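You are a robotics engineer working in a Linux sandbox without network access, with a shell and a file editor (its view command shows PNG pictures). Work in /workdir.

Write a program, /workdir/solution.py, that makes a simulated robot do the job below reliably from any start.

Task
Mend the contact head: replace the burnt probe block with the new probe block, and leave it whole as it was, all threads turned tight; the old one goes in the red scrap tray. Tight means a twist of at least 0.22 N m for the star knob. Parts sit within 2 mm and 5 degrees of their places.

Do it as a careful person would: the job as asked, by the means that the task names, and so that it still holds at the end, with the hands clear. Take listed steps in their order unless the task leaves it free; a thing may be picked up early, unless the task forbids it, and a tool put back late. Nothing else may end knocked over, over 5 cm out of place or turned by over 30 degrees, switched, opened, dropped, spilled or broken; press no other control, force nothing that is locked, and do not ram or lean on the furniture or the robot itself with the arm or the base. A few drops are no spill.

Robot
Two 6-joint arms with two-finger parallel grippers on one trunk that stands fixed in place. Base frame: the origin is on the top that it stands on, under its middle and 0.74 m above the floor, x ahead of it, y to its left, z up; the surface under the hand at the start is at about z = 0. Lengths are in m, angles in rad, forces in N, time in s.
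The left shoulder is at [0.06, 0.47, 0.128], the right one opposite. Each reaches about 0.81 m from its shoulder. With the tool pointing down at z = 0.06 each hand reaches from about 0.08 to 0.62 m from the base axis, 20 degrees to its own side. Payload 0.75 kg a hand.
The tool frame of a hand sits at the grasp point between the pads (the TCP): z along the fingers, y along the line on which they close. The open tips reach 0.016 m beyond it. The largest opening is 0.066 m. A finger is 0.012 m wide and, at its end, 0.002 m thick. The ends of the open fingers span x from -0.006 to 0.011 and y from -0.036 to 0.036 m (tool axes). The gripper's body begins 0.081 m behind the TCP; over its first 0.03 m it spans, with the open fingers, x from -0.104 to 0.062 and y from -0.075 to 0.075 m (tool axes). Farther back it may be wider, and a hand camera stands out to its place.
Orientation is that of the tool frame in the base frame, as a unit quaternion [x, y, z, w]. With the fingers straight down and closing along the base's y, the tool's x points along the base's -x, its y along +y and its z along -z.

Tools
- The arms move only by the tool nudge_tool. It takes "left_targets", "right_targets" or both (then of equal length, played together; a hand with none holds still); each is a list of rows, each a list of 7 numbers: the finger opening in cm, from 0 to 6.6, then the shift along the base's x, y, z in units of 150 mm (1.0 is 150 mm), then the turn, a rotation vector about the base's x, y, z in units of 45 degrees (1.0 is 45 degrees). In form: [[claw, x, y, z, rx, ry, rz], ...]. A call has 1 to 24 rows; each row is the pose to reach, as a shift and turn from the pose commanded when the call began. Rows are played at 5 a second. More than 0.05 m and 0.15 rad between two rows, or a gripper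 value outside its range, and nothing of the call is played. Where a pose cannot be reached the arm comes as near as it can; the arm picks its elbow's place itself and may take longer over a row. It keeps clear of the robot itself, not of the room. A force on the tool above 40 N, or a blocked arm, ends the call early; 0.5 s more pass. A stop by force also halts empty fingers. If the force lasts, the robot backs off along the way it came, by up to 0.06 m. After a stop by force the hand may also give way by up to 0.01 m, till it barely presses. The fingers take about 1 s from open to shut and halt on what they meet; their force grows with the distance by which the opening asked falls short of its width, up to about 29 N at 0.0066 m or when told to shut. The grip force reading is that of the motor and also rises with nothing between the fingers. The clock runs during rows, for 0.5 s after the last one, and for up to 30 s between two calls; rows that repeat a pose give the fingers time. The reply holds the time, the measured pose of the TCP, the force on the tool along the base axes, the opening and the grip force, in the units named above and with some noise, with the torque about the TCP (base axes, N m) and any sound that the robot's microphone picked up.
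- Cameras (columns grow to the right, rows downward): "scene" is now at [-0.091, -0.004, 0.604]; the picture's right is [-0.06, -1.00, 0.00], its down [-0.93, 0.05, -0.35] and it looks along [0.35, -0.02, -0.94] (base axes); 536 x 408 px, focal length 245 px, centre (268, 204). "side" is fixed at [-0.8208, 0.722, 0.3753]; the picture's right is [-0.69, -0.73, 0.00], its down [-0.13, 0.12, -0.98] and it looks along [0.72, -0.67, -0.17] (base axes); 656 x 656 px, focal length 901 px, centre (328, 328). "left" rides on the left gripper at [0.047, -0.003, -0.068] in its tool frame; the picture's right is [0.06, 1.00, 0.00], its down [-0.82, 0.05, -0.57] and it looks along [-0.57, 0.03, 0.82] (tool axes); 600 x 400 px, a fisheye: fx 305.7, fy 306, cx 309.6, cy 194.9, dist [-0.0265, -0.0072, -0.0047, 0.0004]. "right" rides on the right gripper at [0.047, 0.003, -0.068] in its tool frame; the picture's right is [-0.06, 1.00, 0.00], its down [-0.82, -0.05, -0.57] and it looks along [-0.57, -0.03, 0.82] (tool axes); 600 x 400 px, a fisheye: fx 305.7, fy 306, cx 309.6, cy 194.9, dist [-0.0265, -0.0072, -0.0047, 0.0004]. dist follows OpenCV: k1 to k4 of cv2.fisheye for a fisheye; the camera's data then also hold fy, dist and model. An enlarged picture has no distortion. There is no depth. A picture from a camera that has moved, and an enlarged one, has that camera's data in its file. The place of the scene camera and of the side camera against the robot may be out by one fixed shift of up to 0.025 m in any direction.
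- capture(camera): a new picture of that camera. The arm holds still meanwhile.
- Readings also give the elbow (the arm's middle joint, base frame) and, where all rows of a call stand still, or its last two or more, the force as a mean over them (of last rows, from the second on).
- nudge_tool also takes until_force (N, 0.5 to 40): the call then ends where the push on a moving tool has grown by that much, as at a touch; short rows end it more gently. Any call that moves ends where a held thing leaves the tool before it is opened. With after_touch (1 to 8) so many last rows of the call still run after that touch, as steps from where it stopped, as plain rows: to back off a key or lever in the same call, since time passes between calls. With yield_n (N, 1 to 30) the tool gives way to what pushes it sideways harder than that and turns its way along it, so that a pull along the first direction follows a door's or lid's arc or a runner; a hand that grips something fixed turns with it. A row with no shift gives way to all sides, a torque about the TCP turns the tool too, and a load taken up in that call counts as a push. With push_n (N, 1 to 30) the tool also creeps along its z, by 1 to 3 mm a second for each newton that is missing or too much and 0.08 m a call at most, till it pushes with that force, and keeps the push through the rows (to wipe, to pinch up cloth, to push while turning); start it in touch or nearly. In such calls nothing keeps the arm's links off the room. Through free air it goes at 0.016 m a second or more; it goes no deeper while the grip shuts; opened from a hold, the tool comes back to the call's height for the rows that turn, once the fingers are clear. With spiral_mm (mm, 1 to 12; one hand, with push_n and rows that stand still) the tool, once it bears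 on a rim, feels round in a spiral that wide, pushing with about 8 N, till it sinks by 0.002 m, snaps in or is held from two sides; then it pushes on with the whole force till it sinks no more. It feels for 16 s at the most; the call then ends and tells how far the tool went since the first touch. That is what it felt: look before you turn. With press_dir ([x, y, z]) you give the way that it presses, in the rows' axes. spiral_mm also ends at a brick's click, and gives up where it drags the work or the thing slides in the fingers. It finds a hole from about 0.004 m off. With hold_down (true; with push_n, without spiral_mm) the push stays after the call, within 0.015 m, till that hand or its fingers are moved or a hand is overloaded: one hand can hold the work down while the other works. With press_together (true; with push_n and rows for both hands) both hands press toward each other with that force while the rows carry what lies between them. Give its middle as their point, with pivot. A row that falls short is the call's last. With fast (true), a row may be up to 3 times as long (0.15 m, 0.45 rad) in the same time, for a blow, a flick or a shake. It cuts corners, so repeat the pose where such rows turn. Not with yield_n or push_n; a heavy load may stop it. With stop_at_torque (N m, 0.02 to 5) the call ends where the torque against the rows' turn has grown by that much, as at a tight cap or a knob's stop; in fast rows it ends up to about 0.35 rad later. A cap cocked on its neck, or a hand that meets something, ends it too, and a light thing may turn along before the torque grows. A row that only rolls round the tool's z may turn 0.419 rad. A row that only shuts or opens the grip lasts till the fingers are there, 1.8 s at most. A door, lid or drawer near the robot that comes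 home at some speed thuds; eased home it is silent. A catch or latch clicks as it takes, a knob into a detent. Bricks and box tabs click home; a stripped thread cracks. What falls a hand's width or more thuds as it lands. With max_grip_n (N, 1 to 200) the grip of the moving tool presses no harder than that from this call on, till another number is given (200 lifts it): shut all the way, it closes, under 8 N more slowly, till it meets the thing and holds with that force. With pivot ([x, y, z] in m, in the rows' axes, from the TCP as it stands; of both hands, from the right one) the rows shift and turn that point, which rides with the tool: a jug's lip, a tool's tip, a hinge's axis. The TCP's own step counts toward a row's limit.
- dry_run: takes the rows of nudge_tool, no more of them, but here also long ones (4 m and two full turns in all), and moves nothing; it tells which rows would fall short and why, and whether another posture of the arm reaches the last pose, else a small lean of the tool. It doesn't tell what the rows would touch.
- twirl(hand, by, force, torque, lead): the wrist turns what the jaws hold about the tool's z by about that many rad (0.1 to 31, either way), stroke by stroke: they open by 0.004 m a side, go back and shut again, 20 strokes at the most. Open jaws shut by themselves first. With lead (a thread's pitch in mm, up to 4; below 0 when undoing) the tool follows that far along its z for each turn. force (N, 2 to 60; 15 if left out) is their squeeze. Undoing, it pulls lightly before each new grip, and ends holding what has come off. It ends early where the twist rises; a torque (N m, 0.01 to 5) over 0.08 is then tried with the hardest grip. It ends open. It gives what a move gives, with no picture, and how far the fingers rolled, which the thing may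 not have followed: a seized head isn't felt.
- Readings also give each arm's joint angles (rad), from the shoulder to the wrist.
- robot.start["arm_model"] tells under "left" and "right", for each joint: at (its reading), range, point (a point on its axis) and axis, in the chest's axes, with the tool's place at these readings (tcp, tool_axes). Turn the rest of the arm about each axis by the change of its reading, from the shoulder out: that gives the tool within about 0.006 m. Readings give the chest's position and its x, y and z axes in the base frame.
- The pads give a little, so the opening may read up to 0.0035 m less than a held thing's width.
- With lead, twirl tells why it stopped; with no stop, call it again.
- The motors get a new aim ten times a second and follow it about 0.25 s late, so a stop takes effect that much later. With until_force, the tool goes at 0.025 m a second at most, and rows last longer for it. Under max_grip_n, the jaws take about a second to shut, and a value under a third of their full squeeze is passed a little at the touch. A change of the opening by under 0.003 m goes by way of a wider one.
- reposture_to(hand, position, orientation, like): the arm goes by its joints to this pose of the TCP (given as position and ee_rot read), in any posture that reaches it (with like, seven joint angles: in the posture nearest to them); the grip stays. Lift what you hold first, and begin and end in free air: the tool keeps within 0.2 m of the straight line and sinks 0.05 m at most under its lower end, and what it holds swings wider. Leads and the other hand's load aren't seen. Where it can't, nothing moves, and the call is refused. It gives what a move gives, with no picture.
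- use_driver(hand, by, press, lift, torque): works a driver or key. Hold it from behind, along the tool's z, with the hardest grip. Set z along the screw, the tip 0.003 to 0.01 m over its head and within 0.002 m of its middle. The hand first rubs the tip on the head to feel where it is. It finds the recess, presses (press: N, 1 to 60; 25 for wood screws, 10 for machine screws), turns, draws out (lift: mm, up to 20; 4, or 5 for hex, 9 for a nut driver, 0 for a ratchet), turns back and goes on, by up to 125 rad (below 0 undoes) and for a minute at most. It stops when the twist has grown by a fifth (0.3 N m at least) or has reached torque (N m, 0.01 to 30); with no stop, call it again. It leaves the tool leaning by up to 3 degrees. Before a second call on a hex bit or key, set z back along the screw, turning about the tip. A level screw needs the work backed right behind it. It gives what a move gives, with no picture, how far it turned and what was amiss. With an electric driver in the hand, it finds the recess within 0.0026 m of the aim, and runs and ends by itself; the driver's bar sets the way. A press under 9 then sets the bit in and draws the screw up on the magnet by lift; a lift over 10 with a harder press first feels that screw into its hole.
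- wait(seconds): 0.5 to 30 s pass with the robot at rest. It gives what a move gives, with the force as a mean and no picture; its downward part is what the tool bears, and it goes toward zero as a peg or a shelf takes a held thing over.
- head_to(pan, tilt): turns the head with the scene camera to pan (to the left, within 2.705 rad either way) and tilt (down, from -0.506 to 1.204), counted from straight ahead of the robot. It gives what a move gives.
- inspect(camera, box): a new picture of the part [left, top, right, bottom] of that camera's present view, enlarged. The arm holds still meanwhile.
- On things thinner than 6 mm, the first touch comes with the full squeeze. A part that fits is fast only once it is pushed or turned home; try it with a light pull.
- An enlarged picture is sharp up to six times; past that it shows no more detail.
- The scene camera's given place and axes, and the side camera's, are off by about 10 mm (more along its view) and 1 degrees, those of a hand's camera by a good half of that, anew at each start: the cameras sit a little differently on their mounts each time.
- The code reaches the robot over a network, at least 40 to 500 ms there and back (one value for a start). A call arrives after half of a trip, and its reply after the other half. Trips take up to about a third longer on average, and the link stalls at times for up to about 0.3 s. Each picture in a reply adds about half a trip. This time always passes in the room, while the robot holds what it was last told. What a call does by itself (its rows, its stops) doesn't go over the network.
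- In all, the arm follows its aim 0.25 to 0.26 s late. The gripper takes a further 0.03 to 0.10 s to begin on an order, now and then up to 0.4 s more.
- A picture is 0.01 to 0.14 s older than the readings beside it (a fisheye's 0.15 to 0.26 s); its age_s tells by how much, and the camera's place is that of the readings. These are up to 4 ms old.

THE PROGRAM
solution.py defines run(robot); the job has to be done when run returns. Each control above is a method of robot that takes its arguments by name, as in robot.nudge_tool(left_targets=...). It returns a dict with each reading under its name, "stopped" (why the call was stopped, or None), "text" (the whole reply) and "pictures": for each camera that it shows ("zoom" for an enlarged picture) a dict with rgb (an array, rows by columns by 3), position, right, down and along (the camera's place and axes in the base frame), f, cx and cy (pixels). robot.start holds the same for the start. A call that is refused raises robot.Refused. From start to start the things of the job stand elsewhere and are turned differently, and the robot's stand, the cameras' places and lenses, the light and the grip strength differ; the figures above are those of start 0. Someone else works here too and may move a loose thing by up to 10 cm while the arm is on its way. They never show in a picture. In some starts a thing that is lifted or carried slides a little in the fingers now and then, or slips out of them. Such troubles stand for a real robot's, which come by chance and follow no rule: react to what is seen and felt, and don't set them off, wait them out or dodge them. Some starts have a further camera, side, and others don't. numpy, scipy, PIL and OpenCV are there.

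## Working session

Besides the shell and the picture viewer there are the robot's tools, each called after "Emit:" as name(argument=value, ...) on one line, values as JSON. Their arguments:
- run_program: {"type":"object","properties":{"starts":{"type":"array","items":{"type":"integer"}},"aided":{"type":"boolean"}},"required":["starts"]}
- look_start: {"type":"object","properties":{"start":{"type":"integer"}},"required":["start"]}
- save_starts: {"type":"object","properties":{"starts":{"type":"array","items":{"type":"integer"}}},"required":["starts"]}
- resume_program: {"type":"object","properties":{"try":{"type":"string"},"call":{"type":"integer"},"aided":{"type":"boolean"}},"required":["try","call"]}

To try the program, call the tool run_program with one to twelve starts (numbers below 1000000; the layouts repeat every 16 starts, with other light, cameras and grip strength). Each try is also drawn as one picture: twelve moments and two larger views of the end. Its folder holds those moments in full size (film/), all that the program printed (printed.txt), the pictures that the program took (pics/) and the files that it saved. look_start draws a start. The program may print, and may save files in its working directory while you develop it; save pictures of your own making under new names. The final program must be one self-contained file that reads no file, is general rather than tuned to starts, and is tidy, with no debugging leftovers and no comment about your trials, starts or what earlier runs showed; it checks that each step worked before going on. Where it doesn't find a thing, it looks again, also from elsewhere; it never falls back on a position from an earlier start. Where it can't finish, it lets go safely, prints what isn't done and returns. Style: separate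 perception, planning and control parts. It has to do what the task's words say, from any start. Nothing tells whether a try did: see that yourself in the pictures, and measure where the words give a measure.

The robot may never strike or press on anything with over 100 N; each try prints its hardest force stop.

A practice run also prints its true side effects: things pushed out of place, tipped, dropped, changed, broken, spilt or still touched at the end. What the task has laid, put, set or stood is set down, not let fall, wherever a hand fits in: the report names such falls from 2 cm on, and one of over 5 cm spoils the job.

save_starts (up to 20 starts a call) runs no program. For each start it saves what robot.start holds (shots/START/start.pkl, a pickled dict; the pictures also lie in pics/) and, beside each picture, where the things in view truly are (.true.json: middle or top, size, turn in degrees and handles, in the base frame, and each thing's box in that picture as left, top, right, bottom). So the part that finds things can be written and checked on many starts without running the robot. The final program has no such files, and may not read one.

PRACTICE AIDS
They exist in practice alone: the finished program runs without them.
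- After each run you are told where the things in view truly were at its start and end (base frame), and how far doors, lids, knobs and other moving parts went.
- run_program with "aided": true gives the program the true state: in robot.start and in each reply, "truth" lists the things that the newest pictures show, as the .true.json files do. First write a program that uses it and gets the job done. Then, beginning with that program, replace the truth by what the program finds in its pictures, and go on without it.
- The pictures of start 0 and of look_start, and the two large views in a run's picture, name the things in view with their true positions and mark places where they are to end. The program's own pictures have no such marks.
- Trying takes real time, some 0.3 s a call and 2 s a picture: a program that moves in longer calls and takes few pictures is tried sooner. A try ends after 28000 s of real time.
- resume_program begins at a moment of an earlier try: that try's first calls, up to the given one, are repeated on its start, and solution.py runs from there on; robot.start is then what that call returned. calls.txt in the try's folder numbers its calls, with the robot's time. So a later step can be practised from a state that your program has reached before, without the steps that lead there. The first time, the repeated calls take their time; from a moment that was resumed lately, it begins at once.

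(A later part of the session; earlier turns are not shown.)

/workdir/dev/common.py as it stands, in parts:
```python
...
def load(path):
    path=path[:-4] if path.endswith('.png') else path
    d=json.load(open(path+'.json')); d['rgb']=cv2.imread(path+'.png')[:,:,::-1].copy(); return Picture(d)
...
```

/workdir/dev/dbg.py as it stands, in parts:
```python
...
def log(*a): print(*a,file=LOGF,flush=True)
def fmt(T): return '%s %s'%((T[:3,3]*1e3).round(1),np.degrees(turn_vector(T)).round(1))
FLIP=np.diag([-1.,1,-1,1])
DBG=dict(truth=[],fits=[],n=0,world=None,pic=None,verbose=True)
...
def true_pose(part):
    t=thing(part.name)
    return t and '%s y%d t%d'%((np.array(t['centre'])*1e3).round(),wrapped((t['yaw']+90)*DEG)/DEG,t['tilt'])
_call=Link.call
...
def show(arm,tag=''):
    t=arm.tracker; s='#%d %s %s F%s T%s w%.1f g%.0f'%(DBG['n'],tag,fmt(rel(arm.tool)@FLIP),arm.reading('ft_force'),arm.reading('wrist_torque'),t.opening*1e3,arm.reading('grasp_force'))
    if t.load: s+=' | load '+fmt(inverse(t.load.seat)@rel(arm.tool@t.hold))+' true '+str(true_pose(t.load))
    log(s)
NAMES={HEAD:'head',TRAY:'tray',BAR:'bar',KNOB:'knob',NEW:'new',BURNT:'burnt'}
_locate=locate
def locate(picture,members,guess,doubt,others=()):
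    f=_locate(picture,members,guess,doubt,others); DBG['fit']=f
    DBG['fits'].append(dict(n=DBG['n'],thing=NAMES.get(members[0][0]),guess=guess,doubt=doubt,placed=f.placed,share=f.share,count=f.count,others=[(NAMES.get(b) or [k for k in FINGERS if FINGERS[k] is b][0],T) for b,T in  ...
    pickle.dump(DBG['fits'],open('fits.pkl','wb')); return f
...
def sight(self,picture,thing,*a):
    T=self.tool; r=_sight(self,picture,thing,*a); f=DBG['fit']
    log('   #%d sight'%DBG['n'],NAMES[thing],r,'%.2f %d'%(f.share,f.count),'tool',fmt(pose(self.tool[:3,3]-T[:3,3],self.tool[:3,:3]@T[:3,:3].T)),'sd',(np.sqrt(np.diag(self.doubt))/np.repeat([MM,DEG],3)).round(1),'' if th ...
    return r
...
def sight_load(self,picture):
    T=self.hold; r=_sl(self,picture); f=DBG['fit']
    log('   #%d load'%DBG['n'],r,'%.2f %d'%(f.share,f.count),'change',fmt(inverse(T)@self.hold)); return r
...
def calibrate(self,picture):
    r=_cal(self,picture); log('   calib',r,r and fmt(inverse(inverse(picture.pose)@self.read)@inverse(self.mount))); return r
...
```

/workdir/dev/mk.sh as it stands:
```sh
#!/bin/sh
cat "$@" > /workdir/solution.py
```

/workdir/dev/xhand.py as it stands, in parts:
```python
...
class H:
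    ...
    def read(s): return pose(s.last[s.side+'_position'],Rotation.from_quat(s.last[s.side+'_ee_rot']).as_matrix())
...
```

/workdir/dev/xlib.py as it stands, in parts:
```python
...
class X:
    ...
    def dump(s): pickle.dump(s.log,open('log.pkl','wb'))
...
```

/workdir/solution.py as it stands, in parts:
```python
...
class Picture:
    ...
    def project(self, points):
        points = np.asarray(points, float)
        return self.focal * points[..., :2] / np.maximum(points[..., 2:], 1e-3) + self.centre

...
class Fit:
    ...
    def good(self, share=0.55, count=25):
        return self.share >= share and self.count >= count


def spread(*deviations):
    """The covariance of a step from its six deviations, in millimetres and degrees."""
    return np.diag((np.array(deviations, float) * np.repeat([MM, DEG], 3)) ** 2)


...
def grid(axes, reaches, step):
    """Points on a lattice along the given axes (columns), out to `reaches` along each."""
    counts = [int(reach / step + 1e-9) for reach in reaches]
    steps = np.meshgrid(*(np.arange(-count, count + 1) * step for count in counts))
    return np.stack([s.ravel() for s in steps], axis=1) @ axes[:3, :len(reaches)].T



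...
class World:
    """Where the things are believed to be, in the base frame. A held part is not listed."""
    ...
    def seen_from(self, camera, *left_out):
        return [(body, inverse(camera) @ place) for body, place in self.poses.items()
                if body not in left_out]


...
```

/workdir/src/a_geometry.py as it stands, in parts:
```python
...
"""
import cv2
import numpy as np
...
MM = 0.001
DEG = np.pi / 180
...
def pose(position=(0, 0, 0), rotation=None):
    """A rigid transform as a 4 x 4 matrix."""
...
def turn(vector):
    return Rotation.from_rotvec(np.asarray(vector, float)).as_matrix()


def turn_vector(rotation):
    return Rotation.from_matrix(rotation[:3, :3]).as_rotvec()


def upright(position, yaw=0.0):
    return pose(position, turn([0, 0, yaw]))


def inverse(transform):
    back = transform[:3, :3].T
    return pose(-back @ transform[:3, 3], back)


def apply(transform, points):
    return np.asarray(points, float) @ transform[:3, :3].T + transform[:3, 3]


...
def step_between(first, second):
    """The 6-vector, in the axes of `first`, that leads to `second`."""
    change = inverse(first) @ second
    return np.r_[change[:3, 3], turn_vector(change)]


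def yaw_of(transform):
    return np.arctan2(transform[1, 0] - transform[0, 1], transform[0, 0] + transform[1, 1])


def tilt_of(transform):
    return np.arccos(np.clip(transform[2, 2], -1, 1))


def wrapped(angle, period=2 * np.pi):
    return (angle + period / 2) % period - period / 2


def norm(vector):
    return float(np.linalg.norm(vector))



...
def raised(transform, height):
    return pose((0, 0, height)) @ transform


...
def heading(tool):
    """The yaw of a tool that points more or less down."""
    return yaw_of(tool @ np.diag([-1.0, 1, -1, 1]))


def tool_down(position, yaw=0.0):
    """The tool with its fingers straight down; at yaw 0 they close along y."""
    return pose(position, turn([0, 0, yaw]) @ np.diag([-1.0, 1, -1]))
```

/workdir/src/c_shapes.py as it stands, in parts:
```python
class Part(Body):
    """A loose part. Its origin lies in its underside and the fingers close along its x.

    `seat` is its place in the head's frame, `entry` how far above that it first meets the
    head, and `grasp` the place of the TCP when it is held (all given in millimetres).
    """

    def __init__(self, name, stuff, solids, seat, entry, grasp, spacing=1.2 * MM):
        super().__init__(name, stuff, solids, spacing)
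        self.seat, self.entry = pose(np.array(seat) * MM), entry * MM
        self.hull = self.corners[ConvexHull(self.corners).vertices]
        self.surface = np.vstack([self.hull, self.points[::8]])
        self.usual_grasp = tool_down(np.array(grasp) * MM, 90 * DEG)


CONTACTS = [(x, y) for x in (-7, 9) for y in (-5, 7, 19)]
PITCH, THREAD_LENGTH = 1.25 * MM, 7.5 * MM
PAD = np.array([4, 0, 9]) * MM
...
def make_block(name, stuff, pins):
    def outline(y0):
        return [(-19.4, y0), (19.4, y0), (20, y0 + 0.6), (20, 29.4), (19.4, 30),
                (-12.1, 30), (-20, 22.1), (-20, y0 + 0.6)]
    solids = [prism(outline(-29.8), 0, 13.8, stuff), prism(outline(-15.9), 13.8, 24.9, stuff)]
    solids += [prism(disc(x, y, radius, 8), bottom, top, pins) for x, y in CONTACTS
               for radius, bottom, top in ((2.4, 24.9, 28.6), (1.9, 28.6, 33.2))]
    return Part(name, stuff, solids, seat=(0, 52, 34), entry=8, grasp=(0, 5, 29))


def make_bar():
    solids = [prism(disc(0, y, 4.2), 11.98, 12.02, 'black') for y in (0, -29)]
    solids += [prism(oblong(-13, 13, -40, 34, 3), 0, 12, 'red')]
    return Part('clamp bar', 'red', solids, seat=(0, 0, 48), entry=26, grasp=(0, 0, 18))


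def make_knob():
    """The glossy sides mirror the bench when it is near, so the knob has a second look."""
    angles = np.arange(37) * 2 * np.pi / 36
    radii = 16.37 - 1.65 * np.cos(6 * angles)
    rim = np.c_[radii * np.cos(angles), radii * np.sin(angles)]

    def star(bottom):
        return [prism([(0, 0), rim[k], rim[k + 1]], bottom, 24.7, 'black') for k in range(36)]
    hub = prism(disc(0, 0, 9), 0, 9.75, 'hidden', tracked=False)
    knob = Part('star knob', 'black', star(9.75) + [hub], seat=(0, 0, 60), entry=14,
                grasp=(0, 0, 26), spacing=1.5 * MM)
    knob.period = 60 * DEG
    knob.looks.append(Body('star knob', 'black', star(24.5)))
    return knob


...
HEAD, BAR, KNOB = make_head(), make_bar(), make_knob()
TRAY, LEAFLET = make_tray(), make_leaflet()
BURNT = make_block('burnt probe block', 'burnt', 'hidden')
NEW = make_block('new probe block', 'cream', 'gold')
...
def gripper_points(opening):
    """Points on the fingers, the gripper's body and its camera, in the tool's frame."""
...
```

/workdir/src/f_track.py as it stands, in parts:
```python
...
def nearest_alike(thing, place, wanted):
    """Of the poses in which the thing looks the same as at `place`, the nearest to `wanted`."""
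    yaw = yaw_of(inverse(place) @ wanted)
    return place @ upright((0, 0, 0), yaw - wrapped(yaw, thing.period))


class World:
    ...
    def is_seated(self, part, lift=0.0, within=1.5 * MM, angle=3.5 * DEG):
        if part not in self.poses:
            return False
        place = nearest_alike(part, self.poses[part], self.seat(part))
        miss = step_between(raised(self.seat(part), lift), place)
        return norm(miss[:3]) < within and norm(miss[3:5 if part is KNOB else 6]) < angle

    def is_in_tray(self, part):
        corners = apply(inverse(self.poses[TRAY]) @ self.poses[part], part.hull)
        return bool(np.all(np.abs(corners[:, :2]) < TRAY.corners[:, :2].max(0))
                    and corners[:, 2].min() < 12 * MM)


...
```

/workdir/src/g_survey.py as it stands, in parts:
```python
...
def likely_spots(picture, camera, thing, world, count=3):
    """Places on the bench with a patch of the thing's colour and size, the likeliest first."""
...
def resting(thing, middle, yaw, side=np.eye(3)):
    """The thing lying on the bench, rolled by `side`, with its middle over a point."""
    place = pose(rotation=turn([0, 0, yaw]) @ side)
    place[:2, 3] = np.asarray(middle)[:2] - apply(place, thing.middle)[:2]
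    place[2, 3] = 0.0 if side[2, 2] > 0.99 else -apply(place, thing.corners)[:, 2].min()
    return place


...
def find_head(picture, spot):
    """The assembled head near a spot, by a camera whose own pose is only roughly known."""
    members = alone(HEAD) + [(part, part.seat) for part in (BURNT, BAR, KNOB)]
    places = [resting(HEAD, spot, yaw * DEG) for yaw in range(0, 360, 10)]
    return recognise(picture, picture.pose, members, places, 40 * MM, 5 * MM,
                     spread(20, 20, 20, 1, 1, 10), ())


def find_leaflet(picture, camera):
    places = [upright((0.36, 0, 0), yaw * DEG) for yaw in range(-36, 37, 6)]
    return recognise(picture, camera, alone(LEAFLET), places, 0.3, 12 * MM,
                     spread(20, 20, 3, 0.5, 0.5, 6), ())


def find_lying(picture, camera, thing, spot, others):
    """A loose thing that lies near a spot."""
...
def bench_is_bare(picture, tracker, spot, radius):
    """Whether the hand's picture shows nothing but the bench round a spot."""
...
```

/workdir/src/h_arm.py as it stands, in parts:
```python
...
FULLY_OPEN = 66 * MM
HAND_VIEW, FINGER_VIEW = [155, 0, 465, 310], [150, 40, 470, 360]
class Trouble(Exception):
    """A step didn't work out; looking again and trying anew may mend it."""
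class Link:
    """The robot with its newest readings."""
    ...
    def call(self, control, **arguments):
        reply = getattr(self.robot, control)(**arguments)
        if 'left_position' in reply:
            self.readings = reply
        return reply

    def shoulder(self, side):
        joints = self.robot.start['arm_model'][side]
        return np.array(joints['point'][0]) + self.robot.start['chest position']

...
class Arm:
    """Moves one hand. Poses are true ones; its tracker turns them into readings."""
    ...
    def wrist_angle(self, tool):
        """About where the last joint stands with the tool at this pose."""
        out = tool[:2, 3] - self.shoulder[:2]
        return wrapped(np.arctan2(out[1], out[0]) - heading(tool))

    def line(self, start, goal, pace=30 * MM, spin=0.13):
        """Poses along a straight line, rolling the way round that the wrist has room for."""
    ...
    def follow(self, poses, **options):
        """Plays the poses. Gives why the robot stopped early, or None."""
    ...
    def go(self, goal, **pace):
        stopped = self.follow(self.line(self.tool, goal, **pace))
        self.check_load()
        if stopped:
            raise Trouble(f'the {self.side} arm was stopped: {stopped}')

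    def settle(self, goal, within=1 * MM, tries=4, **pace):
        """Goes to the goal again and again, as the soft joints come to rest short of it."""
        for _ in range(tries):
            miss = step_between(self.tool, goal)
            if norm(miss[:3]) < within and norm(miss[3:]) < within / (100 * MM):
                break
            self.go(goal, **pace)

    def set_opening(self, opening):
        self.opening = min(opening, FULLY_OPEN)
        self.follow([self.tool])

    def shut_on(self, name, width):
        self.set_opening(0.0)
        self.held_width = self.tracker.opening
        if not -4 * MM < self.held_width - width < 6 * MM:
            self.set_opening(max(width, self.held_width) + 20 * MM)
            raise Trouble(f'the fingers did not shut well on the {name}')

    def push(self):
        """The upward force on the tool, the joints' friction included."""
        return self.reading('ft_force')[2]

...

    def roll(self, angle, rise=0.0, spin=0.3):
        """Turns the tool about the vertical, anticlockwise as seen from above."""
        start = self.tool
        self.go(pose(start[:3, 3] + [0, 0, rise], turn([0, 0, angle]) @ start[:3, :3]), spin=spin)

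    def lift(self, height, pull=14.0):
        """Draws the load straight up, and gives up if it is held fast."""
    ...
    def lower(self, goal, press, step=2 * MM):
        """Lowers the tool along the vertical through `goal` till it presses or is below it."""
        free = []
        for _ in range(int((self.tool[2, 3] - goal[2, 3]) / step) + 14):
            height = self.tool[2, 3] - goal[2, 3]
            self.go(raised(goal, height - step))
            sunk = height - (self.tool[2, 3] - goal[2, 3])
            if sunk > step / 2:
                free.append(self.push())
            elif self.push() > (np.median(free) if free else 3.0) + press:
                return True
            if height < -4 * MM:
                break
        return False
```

```bash
cd /workdir && python3 - <<'E'
p='src/c_shapes.py'; s=open(p).read()
a=s.index('    `seat` is its place'); b=s.index('CONTACTS =')
s=s[:a]+'''    `seat` is its place in the head's frame and `entry` how far above that it first meets
    the head. `pinches` lists the ways to hold it, the usual one first: the direction in
    which the fingers close, the point between the pads and the width. All in millimetres.
    """

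    def __init__(self, name, stuff, solids, seat, entry, pinches, spacing=1.2 * MM):
        super().__init__(name, stuff, solids, spacing)
        self.seat, self.entry = pose(np.array(seat) * MM), entry * MM
        self.hull = self.corners[ConvexHull(self.corners).vertices]
        self.surface = np.vstack([self.hull, self.points[::8]])
        self.pinches = [(np.array(axis, float), np.array(point) * MM, width * MM)
                        for axis, point, width in pinches]
        self.usual_grasp = tool_down(self.pinches[0][1], 90 * DEG) @ pose(-PAD)


'''+s[b:]
s=s.replace("    return Part(name, stuff, solids, seat=(0, 52, 34), entry=8, grasp=(0, 5, 29))","""    pinches = [((1, 0, 0), (0, 1, 20), 40), ((0, 1, 0), (0, 0, 9.5), 60)]
    return Part(name, stuff, solids, (0, 52, 34), 8, pinches)""")
s=s.replace("    return Part('clamp bar', 'red', solids, seat=(0, 0, 48), entry=26, grasp=(0, 0, 18))","""    pinches = [((1, 0, 0), (0, -4, 9), 26), ((0, 0, 1), (0, -12, 6), 12)]
    return Part('clamp bar', 'red', solids, (0, 0, 48), 26, pinches)""")
s=s.replace("""    knob = Part('star knob', 'black', star(9.75) + [hub], seat=(0, 0, 60), entry=14,
                grasp=(0, 0, 26), spacing=1.5 * MM)
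""","""    pinches = [((np.cos(a), np.sin(a), 0), (0, 0, 17), 31) for a in (0, 60 * DEG, 120 * DEG)]
    knob = Part('star knob', 'black', star(9.75) + [hub], (0, 0, 60), 14, pinches, 1.5 * MM)
""")
open(p,'w').write(s)
p='src/h_arm.py'; s=open(p).read()
s=s.replace("        free = []\n","        free = [max(self.push(), 0.0)]\n").replace("(np.median(free) if free else 3.0) + press","np.median(free) + press")
s=s.replace('''    def roll(self, angle, rise=0.0, spin=0.3):
        """Turns the tool about the vertical, anticlockwise as seen from above."""
        start = self.tool
        self.go(pose(start[:3, 3] + [0, 0, rise], turn([0, 0, angle]) @ start[:3, :3]), spin=spin)
''','''    def roll(self, angle, **options):
        """Turns the tool about its own z, clockwise as seen from above. Gives a stop, if any."""
        count = int(abs(angle) / 0.3) + 1
        return self.follow([self.tool @ upright((0, 0, 0), angle * (k + 1) / count)
                            for k in range(count)], **options)
''')
open(p,'w').write(s)
E
cat > src/i_plan.py <<'E'


# ======================================================================================
# Planning: grasps, free places and routes
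# ======================================================================================

def clearance(world, tool, opening, load=None, hold=None, *left_out):
    """How far the hand and its load are from everything but the bench, and from the bench."""
    points = gripper_points(opening)
    if load is not None:
        points = np.vstack([points, apply(hold, load.surface)])
    points = apply(tool, points)
    return world.gap(points, *left_out), points[:, 2].min()


def tool_lean(tool):
    return np.pi - tilt_of(tool)


def suits_the_seat(part, hold):
    """Whether the part, held like this, can be put in its seat with the head in view."""
    tool = nearest_alike(part, np.eye(4), part.usual_grasp @ hold) @ inverse(hold)
    return tool_lean(tool) < 17 * DEG and abs(wrapped(heading(tool) - 90 * DEG)) < 32 * DEG


def grasp_options(world, arm, part):
    """Grasps (the tool's pose in the part's frame, width) that touch nothing, the best first."""
    place, options = world.poses[part], []
    for axis, point, width in part.pinches:
        across = place[:3, :3] @ axis
        if abs(across[2]) > np.sin(30 * DEG):
            continue
        down = across * across[2] - [0, 0, 1]
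        down /= norm(down)
        for side in (1, -1):
            axes = np.c_[np.cross(side * across, down), side * across, down]
            for lean in np.array([0, 12, -12, 24, -24, 36, -36]) * DEG:
                tool = pose(apply(place, point), axes @ turn([0, lean, 0])) @ pose(-PAD)
                gap, height = clearance(world, tool, min(width + 20 * MM, FULLY_OPEN), None, None, part)
                wrist = abs(arm.wrist_angle(tool))
                if gap < 2 * MM or height < -3 * MM or wrist > 168 * DEG:
                    continue
                tool = raised(tool, max(1.5 * MM - height, 0.0))
                cost = abs(lean) / (20 * DEG) + wrist / np.pi + (width > 50 * MM)
                if part is not BURNT and not suits_the_seat(part, inverse(tool) @ place):
                    cost += 2
                options.append((cost, inverse(place) @ tool, width))
    return [option[1:] for option in sorted(options, key=lambda option: option[0])]


def parking_options(world, arm, part, hold):
    """Poses in which to stand the held part on the bench, well clear of all else."""
    head, options = world.poses[HEAD], []
    usual = nearest_alike(part, np.eye(4), part.usual_grasp @ hold)
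    for spot in head[:3, 3] + grid(np.eye(3), (0.12, 0.24), 0.02):
        out = spot[:2] - arm.shoulder[:2]
        if not 0.22 < norm(out) < 0.45 or spot[0] < 0.04:
            continue
        room = world.gap(spot + grid(np.eye(3), (0.02, 0.02), 0.02) + [0, 0, 0.0122], part)
        if room < 0.03:
            continue
        for yaw in np.arange(-3, 5) * 45 * DEG:
            place = resting(part, spot, yaw)
            now, later = place @ usual @ inverse(hold), place @ part.usual_grasp
            wrists = np.abs([arm.wrist_angle(now), arm.wrist_angle(later)])
            if wrists.max() < 140 * DEG:
                cost = (0.3 * norm(spot - head[:3, 3]) - min(room, 0.06) + 0.01 * wrists.max()
                        + 0.004 * abs(yaw))
                options.append((cost, place @ usual, now, later))
    for _, place, now, later in sorted(options, key=lambda option: option[0]):
        if min(clearance(world, tool, FULLY_OPEN, None, None, part)[0] for tool in (now, later)) > 0.02:
            yield place


def route_options(world, arm, goal):
    """Lists of stops that lead to `goal` over and round all things, the lowest first."""
    tracker, start = arm.tracker, arm.tool
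    lowest = max(start[2, 3], goal[2, 3])
    middle = (start[:3, 3] + goal[:3, 3]) / 2
    detours = [[]] + [[pose(middle + [x, 0, 0], end[:3, :3])]
                      for x in (0.05, -0.05) for end in (goal, start)]
    for height in lowest + np.array([0, 0.015, 0.03, 0.05, 0.08, 0.12, 0.17]):
        for detour in detours if height > lowest + 0.07 else detours[:1]:
            stops = [raised(stop, height - stop[2, 3]) for stop in [start] + detour + [goal]]
            level = [each for a, b in zip(stops, stops[1:]) for each in arm.line(a, b, 15 * MM, 0.2)]
            if all(min(clearance(world, each, arm.opening or tracker.opening, tracker.load,
                                 tracker.hold)) > 14 * MM for each in level):
                yield stops + [goal] if height > goal[2, 3] + MM else stops
E
cat > src/j_job.py <<'E'


# ======================================================================================
# Planning: the job
# ======================================================================================

STROKE = 120 * DEG
TIGHT = 0.34
ON_THE_BENCH = spread(10, 10, 0.5, 0.4, 0.4, 8)
ANYHOW = spread(4, 4, 4, 4, 4, 6)
ON_THE_STUD = spread(0.5, 0.5, 1.5, 1, 1, 12)


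class Job:
    def __init__(self, robot):
        self.link = Link(robot)
        self.world = World([self.link.shoulder(side) for side in ('left', 'right')])
        self.left, self.right = (Arm(self.link, side, self.world) for side in ('left', 'right'))
        self.askew = np.eye(4)

    # ---------------------------------------------------------------- moving about

    def travel(self, arm, goal):
        for stops in islice(route_options(self.world, arm, goal), 8):
            legs = zip([arm.tool] + stops, stops)
            if arm.can_follow([each for a, b in legs for each in arm.line(a, b)]):
                for stop in stops:
                    arm.settle(stop, 8 * MM, tries=2)
                return
        raise Trouble(f'no clear way was found for the {arm.side} hand')

    @staticmethod
    def rest_pose(arm):
        return tool_down((0.24, 0.85 * arm.shoulder[1], 0.25))

    def park(self, arm):
        if norm(arm.tool[:3, 3] - self.rest_pose(arm)[:3, 3]) > 0.05:
            self.travel(arm, self.rest_pose(arm))

    # ---------------------------------------------------------------- looking

    def enlarged(self, overview, spot, size):
        """A picture by the scene camera of what is within `size` of a spot."""
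        seen = apply(inverse(self.askew @ overview.pose), spot)
        limit = np.array(overview.rgb.shape[1::-1])
        half = np.clip(size * overview.focal / seen[2], 30, limit.min() / 2)
        centre = np.clip(overview.project(seen), half, limit - half)
        return self.link.picture('scene', [*(centre - half), *(centre + half)])

    def survey_head(self):
        """Finds the head, and by it how far the scene camera's own pose is out."""
        overview = self.link.picture('scene')
        for spot in likely_spots(overview, overview.pose, HEAD, self.world):
            picture = self.enlarged(overview, spot, 0.17)
            fit = find_head(picture, spot)
            if fit.good(0.55, 150):
                place = picture.pose @ fit.placed
                head = upright((*place[:2, 3], 0), yaw_of(place))
                self.askew = head @ inverse(place)
                self.world.poses.update({body: head @ body.seat for body in (BURNT, BAR, KNOB)})
                self.world.poses[HEAD] = head
                fit = find_leaflet(overview, self.askew @ overview.pose)
                if fit.good(0.4):
                    self.world.poses[LEAFLET] = self.askew @ overview.pose @ fit.placed
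                return True
        return False

    def survey(self, thing):
        overview = self.link.picture('scene')
        for spot in likely_spots(overview, self.askew @ overview.pose, thing, self.world):
            picture = self.enlarged(overview, spot, thing.radius + 0.04)
            camera = self.askew @ picture.pose
            fit = find_lying(picture, camera, thing, spot, self.world.seen_from(camera, thing))
            if fit.good(0.6):
                self.world.poses[thing] = levelled(camera @ fit.placed)
                return True
        return False

    def find(self, thing):
        """Looks for a thing whose place isn't known."""
        self.world.poses.pop(thing, None)
        for arm in (self.left, self.right):
            self.park(arm)
        if not self.survey(thing):
            raise Trouble(f'the {thing.name} was not found')

    def look(self, arm):
        """Takes a picture and updates the hold on the load and, near the head, the tool's pose."""
        picture, tracker = arm.picture(), arm.tracker
        if tracker.load and not tracker.sight_load(picture):
            raise Trouble(f'the {tracker.load.name} was not seen in the fingers')
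        near = norm(arm.tool[:2, 3] - apply(self.world.poses[HEAD], HEAD.middle)[:2]) < 0.11
        self.head_seen = near and tracker.sight(picture, HEAD)
        return picture

    def look_at(self, arm, thing):
        """Updates the place of a thing under the hand; forgets it if it isn't there."""
        picture = self.look(arm)
        place = self.world.poses[thing]
        flat = abs(place[2, 3]) < 2 * MM and tilt_of(place) < 2 * DEG
        if not arm.tracker.sight(picture, thing, ON_THE_BENCH if flat else ANYHOW):
            del self.world.poses[thing]
            raise Trouble(f'the {thing.name} is not where it was')

    def get_bearings(self, arm):
        """Finds how the hand's camera sits and, from above the head, where the hand truly is."""
        tracker, side = arm.tracker, np.sign(arm.shoulder[1])
        arm.set_opening(FULLY_OPEN)
        middle = apply(self.world.poses[HEAD], HEAD.middle)[:2]
        for back, height in ((0.05, 0.17), (0.1, 0.17), (0.02, 0.2)):
            self.travel(arm, tool_down((middle[0], middle[1] + side * back, height), -side * 90 * DEG))
            if tracker.mount is not None or tracker.calibrate(arm.picture(FINGER_VIEW)):
                if tracker.sight(arm.picture(), HEAD):
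                    return
        raise Trouble(f'the {arm.side} hand did not see the head')

    # ---------------------------------------------------------------- handling parts

    def choose_grasp(self, arm, part):
        for grasp, width in grasp_options(self.world, arm, part)[:24]:
            goal = self.world.poses[part] @ grasp
            above = raised(goal, 0.12)
            start = raised(arm.tool, max(above[2, 3] - arm.tool[2, 3], 0.0))
            if arm.can_follow(arm.line(arm.tool, start) + arm.line(start, above)
                              + arm.line(above, raised(goal, -2 * MM), 10 * MM)):
                return grasp, width
        raise Trouble(f'no way was found to grip the {part.name}')

    def pick(self, arm, part):
        if part not in self.world.poses:
            self.find(part)
        poses, tracker = self.world.poses, arm.tracker
        for _ in range(3):
            grasp, width = self.choose_grasp(arm, part)
            planned = poses[part]
            arm.set_opening(width + 24 * MM)
            self.travel(arm, raised(planned @ grasp, 50 * MM))
            self.look_at(arm, part)
            miss = step_between(planned, poses[part])
            if norm(miss[:3]) < 12 * MM and norm(miss[3:]) < 8 * DEG:
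                break
        arm.settle(raised(poses[part] @ grasp, 20 * MM), 2 * MM, tries=2)
        self.look_at(arm, part)
        arm.settle(raised(poses[part] @ grasp, 4 * MM), 2 * MM, tries=2, pace=10 * MM)
        arm.settle(poses[part] @ grasp, tries=3)
        self.look_at(arm, part)
        arm.settle(poses[part] @ grasp, 1.5 * MM, tries=2)
        arm.shut_on(part.name, width)
        tracker.load, tracker.hold = part, inverse(arm.tool) @ poses.pop(part)
        over_head = norm((inverse(self.world.seat(part)) @ arm.tool @ tracker.hold)[:2, 3]) < 5 * MM
        bottom = (arm.tool @ tracker.hold)[2, 3]
        arm.lift(self.world.seat(part)[2, 3] + part.entry + 10 * MM - bottom if over_head else 20 * MM)
        self.look(arm)

    def release(self, arm):
        """Lets go of a load that stands on something, and looks at it from a little higher."""
        tracker, part = arm.tracker, arm.tracker.load
        self.world.poses[part] = levelled(arm.tool @ tracker.hold)
        arm.go(raised(arm.tool, 1 * MM))
        tracker.load = None
        arm.set_opening(arm.held_width + 22 * MM)
        start = arm.tool
        arm.go(raised(start, 10 * MM))
        arm.go(raised(start, 35 * MM))
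        self.look_at(arm, part)

    def set_down(self, arm, place):
        goal = place @ inverse(arm.tracker.hold)
        arm.settle(raised(goal, 15 * MM), 3 * MM, tries=2, pace=10 * MM)
        arm.go(raised(goal, 7 * MM))
        if not arm.lower(goal, 3.0):
            arm.lower(raised(goal, -8 * MM), 3.0)
        self.release(arm)

    def stand_aside(self, arm):
        """Stands the load upright on a free spot of the bench."""
        tracker, part = arm.tracker, arm.tracker.load
        for place in islice(parking_options(self.world, arm, part, tracker.hold), 1):
            self.travel(arm, raised(place @ inverse(tracker.hold), 35 * MM))
            if not bench_is_bare(self.look(arm), tracker, apply(place, part.middle), part.radius):
                self.find(NEW)
                raise Trouble('something is in the way')
            self.set_down(arm, place)
            return
        raise Trouble(f'no free place was found for the {part.name}')

    def take_off(self, part):
        arm = self.right
        if arm.tracker.load is not part:
            if part not in self.world.poses:
                self.find(part)
            if self.world.poses[part][2, 3] < 30 * MM:
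                return
            self.pick(arm, part)
        self.stand_aside(arm)

    def scrap_burnt_block(self):
        arm, poses = self.left, self.world.poses
        self.park(self.right)
        if arm.tracker.read_when_seen is None:
            self.get_bearings(arm)
        if TRAY not in poses:
            self.find(TRAY)
        if arm.tracker.load is not BURNT:
            if BURNT not in poses:
                self.find(BURNT)
            if self.world.is_in_tray(BURNT):
                return
            self.pick(arm, BURNT)

        def place():
            held = arm.tool @ arm.tracker.hold
            return raised(resting(BURNT, poses[TRAY][:3, 3], yaw_of(held)), 4 * MM)
        self.travel(arm, raised(place() @ inverse(arm.tracker.hold), 60 * MM))
        self.look_at(arm, TRAY)
        arm.settle(raised(place() @ inverse(arm.tracker.hold), 45 * MM), 5 * MM)
        self.look_at(arm, TRAY)
        self.set_down(arm, place())
        if not self.world.is_in_tray(BURNT):
            raise Trouble('the burnt probe block is not in the tray')

    def insert(self, arm, rest):
        """Lowers the load into its seat, where it comes to stand `rest` above its final place."""
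        tracker, part = arm.tracker, arm.tracker.load
        tracker.hold = nearest_alike(part, tracker.hold, inverse(part.usual_grasp))
        seat = self.world.seat(part)

        def goal(height):
            return raised(seat, height) @ inverse(tracker.hold)
        self.travel(arm, goal(max(part.entry + 22 * MM, 0.09 - part.seat[2, 3])))
        self.look(arm)
        for press in (7, 9, 12, 12):
            arm.settle(goal(part.entry + 13 * MM), 2 * MM, tries=3, pace=10 * MM)
            self.look(arm)
            if not self.head_seen:
                raise Trouble('the head was not seen')
            for height in (10, 8, 6):
                arm.go(goal(part.entry + height * MM))
            self.look(arm)
            arm.lower(goal(rest), press)
            self.look(arm)
            miss = step_between(raised(seat, rest), arm.tool @ tracker.hold)
            if norm(miss[:2]) < 1.8 * MM and miss[2] < 1.5 * MM and norm(miss[3:5]) < 4 * DEG:
                self.release(arm)
                return
            arm.lift(part.entry + 13 * MM - rest - miss[2], pull=25)
        raise Trouble(f'the {part.name} did not go into its seat')

    def put_on(self, part, rest=0.0):
        arm = self.right
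        self.park(self.left)
        for _ in range(4):
            if arm.tracker.load is not part:
                if part not in self.world.poses:
                    self.find(part)
                if self.world.is_seated(part, rest):
                    return
                self.pick(arm, part)
            if suits_the_seat(part, arm.tracker.hold):
                self.insert(arm, rest)
            else:
                self.stand_aside(arm)
        raise Trouble(f'the {part.name} is not in its seat')

    # ---------------------------------------------------------------- the thread

    def knob_height(self):
        return self.world.poses[KNOB][2, 3] - self.world.seat(KNOB)[2, 3]

    def knob_grip(self, back=0.0):
        """The tool over the stud with its pads on two flats, rolled `back` from its view."""
        yaw = 100 * DEG + wrapped(yaw_of(self.world.poses[KNOB]) - 10 * DEG, KNOB.period)
        position = apply(self.world.seat(KNOB), (0, 0, self.knob_height() + 26.5 * MM))
        return tool_down(position, yaw - back)

    def see_knob(self):
        self.right.settle(self.knob_grip(), 2 * MM, tries=2, spin=0.14)
        if not self.right.tracker.sight(self.look(self.right), KNOB, ON_THE_STUD):
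            raise Trouble('the star knob was not seen on the stud')
        return self.knob_height()

    def reach_knob(self):
        arm = self.right
        arm.set_opening(48 * MM)
        self.travel(arm, raised(self.knob_grip(), 35 * MM))
        if not arm.tracker.sight(self.look(arm), KNOB, ON_THE_STUD):
            raise Trouble('the star knob was not seen on the stud')
        arm.settle(raised(self.knob_grip(), 18 * MM), 2 * MM, tries=2)
        return self.see_knob()

    def grip_knob(self, back):
        self.right.settle(self.knob_grip(back), 1.2 * MM, spin=0.14)
        self.right.shut_on(KNOB.name, KNOB.pinches[0][2])

    def stroke(self, direction, **options):
        """Turns the knob by one stroke, down for direction 1 and up for -1. Gives the twist."""
        arm = self.right
        self.grip_knob(0.0 if direction > 0 else STROKE)
        start = heading(arm.tool)
        arm.roll(direction * STROKE, **options)
        twist, turned = arm.twist(), wrapped(heading(arm.tool) - start)
        arm.set_opening(48 * MM)
        height = self.knob_height()
        rise = np.clip(height + PITCH * turned / (2 * np.pi), 0, THREAD_LENGTH) - height
        self.world.poses[KNOB] = raised(self.world.poses[KNOB], rise) @ upright((0, 0, 0), turned)
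        return twist

    def undo_knob(self):
        height = self.reach_knob()
        for _ in range(14):
            free = height > THREAD_LENGTH - 0.45 * MM
            for _ in range(3 if not free else 2):
                self.stroke(-1)
            height = self.see_knob()
            if free:
                self.right.go(raised(self.right.tool, 25 * MM))
                return
        raise Trouble('the star knob does not come off')

    def tighten_knob(self):
        arm, running = self.right, []
        height = self.reach_knob()
        for _ in range(14):
            strokes = min(int((height - 0.3 * MM) / (PITCH * STROKE / (2 * np.pi))), 3)
            if strokes < 1:
                break
            running += [self.stroke(1, stop_at_torque=0.4) for _ in range(strokes)]
            height = self.see_knob()
        else:
            raise Trouble('the star knob does not run down its thread')
        friction = np.median(running) if running else 0.1
        for _ in range(5):
            self.grip_knob(0.0)
            for _ in range(15):
                arm.roll(STROKE / 15)
                if arm.twist() - friction > TIGHT:
                    print(f'star knob tightened to about {arm.twist() - friction:.2f} N m')
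                    arm.roll(-1.5 * DEG)
                    arm.set_opening(52 * MM)
                    arm.go(raised(arm.tool, 10 * MM))
                    arm.go(raised(arm.tool, 30 * MM))
                    return
            arm.set_opening(48 * MM)
            self.see_knob()
        raise Trouble('the star knob does not get tight')

    # ---------------------------------------------------------------- the whole

    def get_ready(self):
        for arm in (self.left, self.right):
            if HEAD not in self.world.poses:
                arm.go(raised(arm.tool, max(0.31 - arm.tool[2, 3], 0.0)))
                arm.go(raised(self.rest_pose(arm), 0.06))
        self.link.call('head_to', pan=0.0, tilt=1.15)
        if not self.survey_head():
            raise Trouble('the contact head was not found')
        for thing in (TRAY, NEW):
            self.survey(thing)
        tracker = self.right.tracker
        tracker.doubt, tracker.read_when_seen = spread(20, 20, 7, 3, 3, 3), None
        self.get_bearings(self.right)
        shift = pose((*-tracker.offset[:2], 0))
        self.askew, tracker.offset = shift @ self.askew, tracker.offset + shift[:3, 3]
        self.world.poses.update({body: shift @ place for body, place in self.world.poses.items()
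                                 if body is not self.world.stand})

    def check_head(self):
        arm = self.right
        self.travel(arm, self.world.poses[HEAD] @ tool_down((0, 0.02, 0.14), 90 * DEG))
        for part in (KNOB, BAR, NEW):
            self.look_at(arm, part)
            if not self.world.is_seated(part):
                raise Trouble(f'the {part.name} is not in its seat')

    def back_off(self):
        for arm in (self.left, self.right):
            if arm.tool[2, 3] < 0.12:
                if arm.tracker.load is None and arm.opening < 45 * MM:
                    arm.set_opening(max(arm.tracker.opening + 20 * MM, 45 * MM))
                arm.follow(arm.line(arm.tool, raised(arm.tool, 25 * MM), 10 * MM))

    def persist(self, step, tries=6):
        for _ in range(tries):
            try:
                step()
                return True
            except (Trouble, self.link.robot.Refused) as trouble:
                print(f'trying again: {trouble}')
                self.back_off()
        return False

    def do(self):
        steps = [('find the contact head', self.get_ready),
                 ('undo the star knob', self.undo_knob),
                 ('take off the star knob', lambda: self.take_off(KNOB)),
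                 ('take off the clamp bar', lambda: self.take_off(BAR)),
                 ('put the burnt probe block in the tray', self.scrap_burnt_block),
                 ('seat the new probe block', lambda: self.put_on(NEW)),
                 ('put on the clamp bar', lambda: self.put_on(BAR)),
                 ('put on the star knob', lambda: self.put_on(KNOB, THREAD_LENGTH)),
                 ('tighten the star knob', self.tighten_knob),
                 ('check the head', self.check_head)]
        for index, (_, step) in enumerate(steps):
            if not self.persist(step):
                print('not done: ' + '; '.join(name for name, _ in steps[index:]))
                break
        else:
            print('the contact head is mended')
        for arm in (self.left, self.right):
            self.persist(lambda: self.park(arm), 2)


def run(robot):
    Job(robot).do()
E
cat >> src/g_survey.py <<'E'


def levelled(place):
    """The pose of a thing that stands upright on the bench, made exact; any other as it is."""
    if abs(place[2, 3]) < 5 * MM and tilt_of(place) < 5 * DEG:
        return upright((*place[:2, 3], 0), yaw_of(place))
    return place
E
sed -i 's/^import cv2$/from itertools import islice\n\nimport cv2/' src/a_geometry.py
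python3 - <<'E'
s=open('/workdir/dev/dbg.py').read()
s=s.replace("def locate(picture,members,guess,doubt,others=()):\n    f=_locate(picture,members,guess,doubt,others)","def locate(picture,th,guess,doubt,others=()):\n    f=_locate(picture,th,guess,doubt,others)").replace("NAMES.get(members[0][0])","NAMES.get(th)")
s=s.replace("BURNT:'burnt'}","BURNT:'burnt',LEAFLET:'leaflet'}")
s=s.replace("    t=thing(part.name)\n","    t=thing(part.name) if part is not TRAY else thing('red scrap tray')\n").replace("str(true_pose(thing) if isinstance(thing,Part) else '')","str(true_pose(thing))")
s+='''
import time as _time, traceback as _tb
_rec=recognise
def recognise(picture,camera,members,places,reach,blur,doubt,others):
    f=_rec(picture,camera,members,places,reach,blur,doubt,others); th=members[0][0]
    P=camera@f.placed; log('   #%d recognise'%DBG['n'],th.name,'%.2f %d'%(f.share,f.count),'mid',(apply(P,th.middle)*1e3).round(),np.degrees(turn_vector(P)).round(),'true',true_pose(th))
    DBG['fits'].append(dict(n=DBG['n'],thing=NAMES.get(th),placed=f.placed,camera=camera,share=f.share,count=f.count,others=[(NAMES[b],T) for b,T in others if b in NAMES])); pickle.dump(DBG['fits'],open('fits.pkl','wb'))
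    return f
def wrap(cls,name,after=True):
    f=getattr(cls,name)
    def g(self,*a,**k):
        arm=self if cls is Arm else next((x for x in a if isinstance(x,Arm)),None)
        if cls is Job:
            DBG['world']=self.world
            if not after: log('#%d >> %s'%(DBG['n'],name),*[x.name for x in a if isinstance(x,Body)],'t=%d real=%d'%(self.link.readings['time'],_time.time()-T0))
        try: r=f(self,*a,**k)
        except Trouble as e:
            if not getattr(e,'logged',0): log('#%d TROUBLE in %s: %s'%(DBG['n'],name,e)); e.logged=1
            raise
        if after: show(arm or self.right,name+('' if r is None else '=%.3g'%r if np.isscalar(r) else ''))
        return r
    setattr(cls,name,g)
T0=_time.time()
for n in 'get_ready undo_knob take_off scrap_burnt_block put_on tighten_knob check_head find pick insert stand_aside set_down release back_off get_bearings'.split(): wrap(Job,n,False)
for n in 'travel stroke'.split(): wrap(Job,n)
for n in 'shut_on lift lower'.split(): wrap(Arm,n)
_cf=Arm.can_follow
def can_follow(self,poses):
    r=_cf(self,poses)
    if not r: log('   #%d cannot reach'%DBG['n'],fmt(poses[-1]@FLIP))
    return r
Arm.can_follow=can_follow
'''
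open('/workdir/dev/dbg.py','w').write(s)
E
dev/mk.sh src/*.py dev/dbg.py; python3 -c "exec(open('solution.py').read())"; rm -f log.txt
```

```text
(no output)
```

Emit:
run_program(starts=[0], aided=true)

```text
start 0: the program ran to its end; ended at 394 s after 223 calls; force stops 0; side effects: ch bar is still touched; picture: runs/013_start0/film.png
truly, at the start (base frame, m): new probe block middle [0.031, -0.282, 0.017], turned -54.0 degrees; clamp bar middle [0.18, -0.077, 0.054], turned -90.0 degrees; star knob middle [0.18, -0.074, 0.073], turned -90.0 degrees; burnt probe block middle [0.18, -0.022, 0.051], turned -90.0 degrees; scrap tray top [0.175, 0.2, 0.004], turned -90.0 degrees; leaflet middle [0.424, -0.088, 0.133], turned -80.0 degrees; red scrap tray middle [0.175, 0.2, 0.018], turned -90.0 degrees
truly, at the end (base frame, m): new probe block middle [0.031, -0.282, 0.017], turned -54.0 degrees; clamp bar middle [0.24, -0.407, 0.24], turned 177.0 degrees; star knob middle [0.159, -0.232, 0.013], turned 151.0 degrees; burnt probe block middle [0.18, -0.022, 0.051], turned -90.0 degrees; scrap tray top [0.175, 0.2, 0.004], turned -90.0 degrees; red scrap tray middle [0.175, 0.2, 0.018], turned -90.0 degrees; leaflet middle [0.424, -0.088, 0.133], turned -80.0 degrees
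trying again: no free place was found for the clamp bar
trying again: no free place was found for the clamp bar
trying again: no free place was found for the clamp bar
trying again: no free place was found for the clamp bar
trying again: no free place was found for the clamp bar
trying again: no free place was found for the clamp bar
not done: take off the clamp bar; put the burnt probe block in the tray; seat the new probe block; put on the clamp bar; put on the star knob; tighten the star knob; check the head
```

```bash
cd /workdir && ls && wc -l src/*.py dev/*.py
```

```text
dev
mont.py
old
pics
runs
shots
solution.py
src
start0
   108 src/a_geometry.py
   111 src/b_body.py
   142 src/c_shapes.py
   170 src/d_fit.py
    64 src/e_search.py
   127 src/f_track.py
    97 src/g_survey.py
   185 src/h_arm.py
    88 src/i_plan.py
   414 src/j_job.py
    40 dev/ba0.py
    37 dev/common.py
    83 dev/dbg.py
    44 dev/dimfit.py
    12 dev/dims1.py
    10 dev/dims2.py
    18 dev/dims3.py
    22 dev/dims4.py
    40 dev/dims5.py
    20 dev/dims6.py
    13 dev/e1.py
    22 dev/e2.py
    22 dev/e3.py
    23 dev/e4.py
    13 dev/e5.py
    10 dev/e6.py
    48 dev/e7.py
    36 dev/f1.py
    26 dev/f2.py
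     7 dev/f3.py
    27 dev/fing1.py
    20 dev/fr1.py
    30 dev/he1.py
    15 dev/kin.py
     1 dev/m0.py
    32 dev/shapes2.py
    23 dev/shapes_param.py
    72 dev/xhand.py
    38 dev/xlib.py
  2310 total
```

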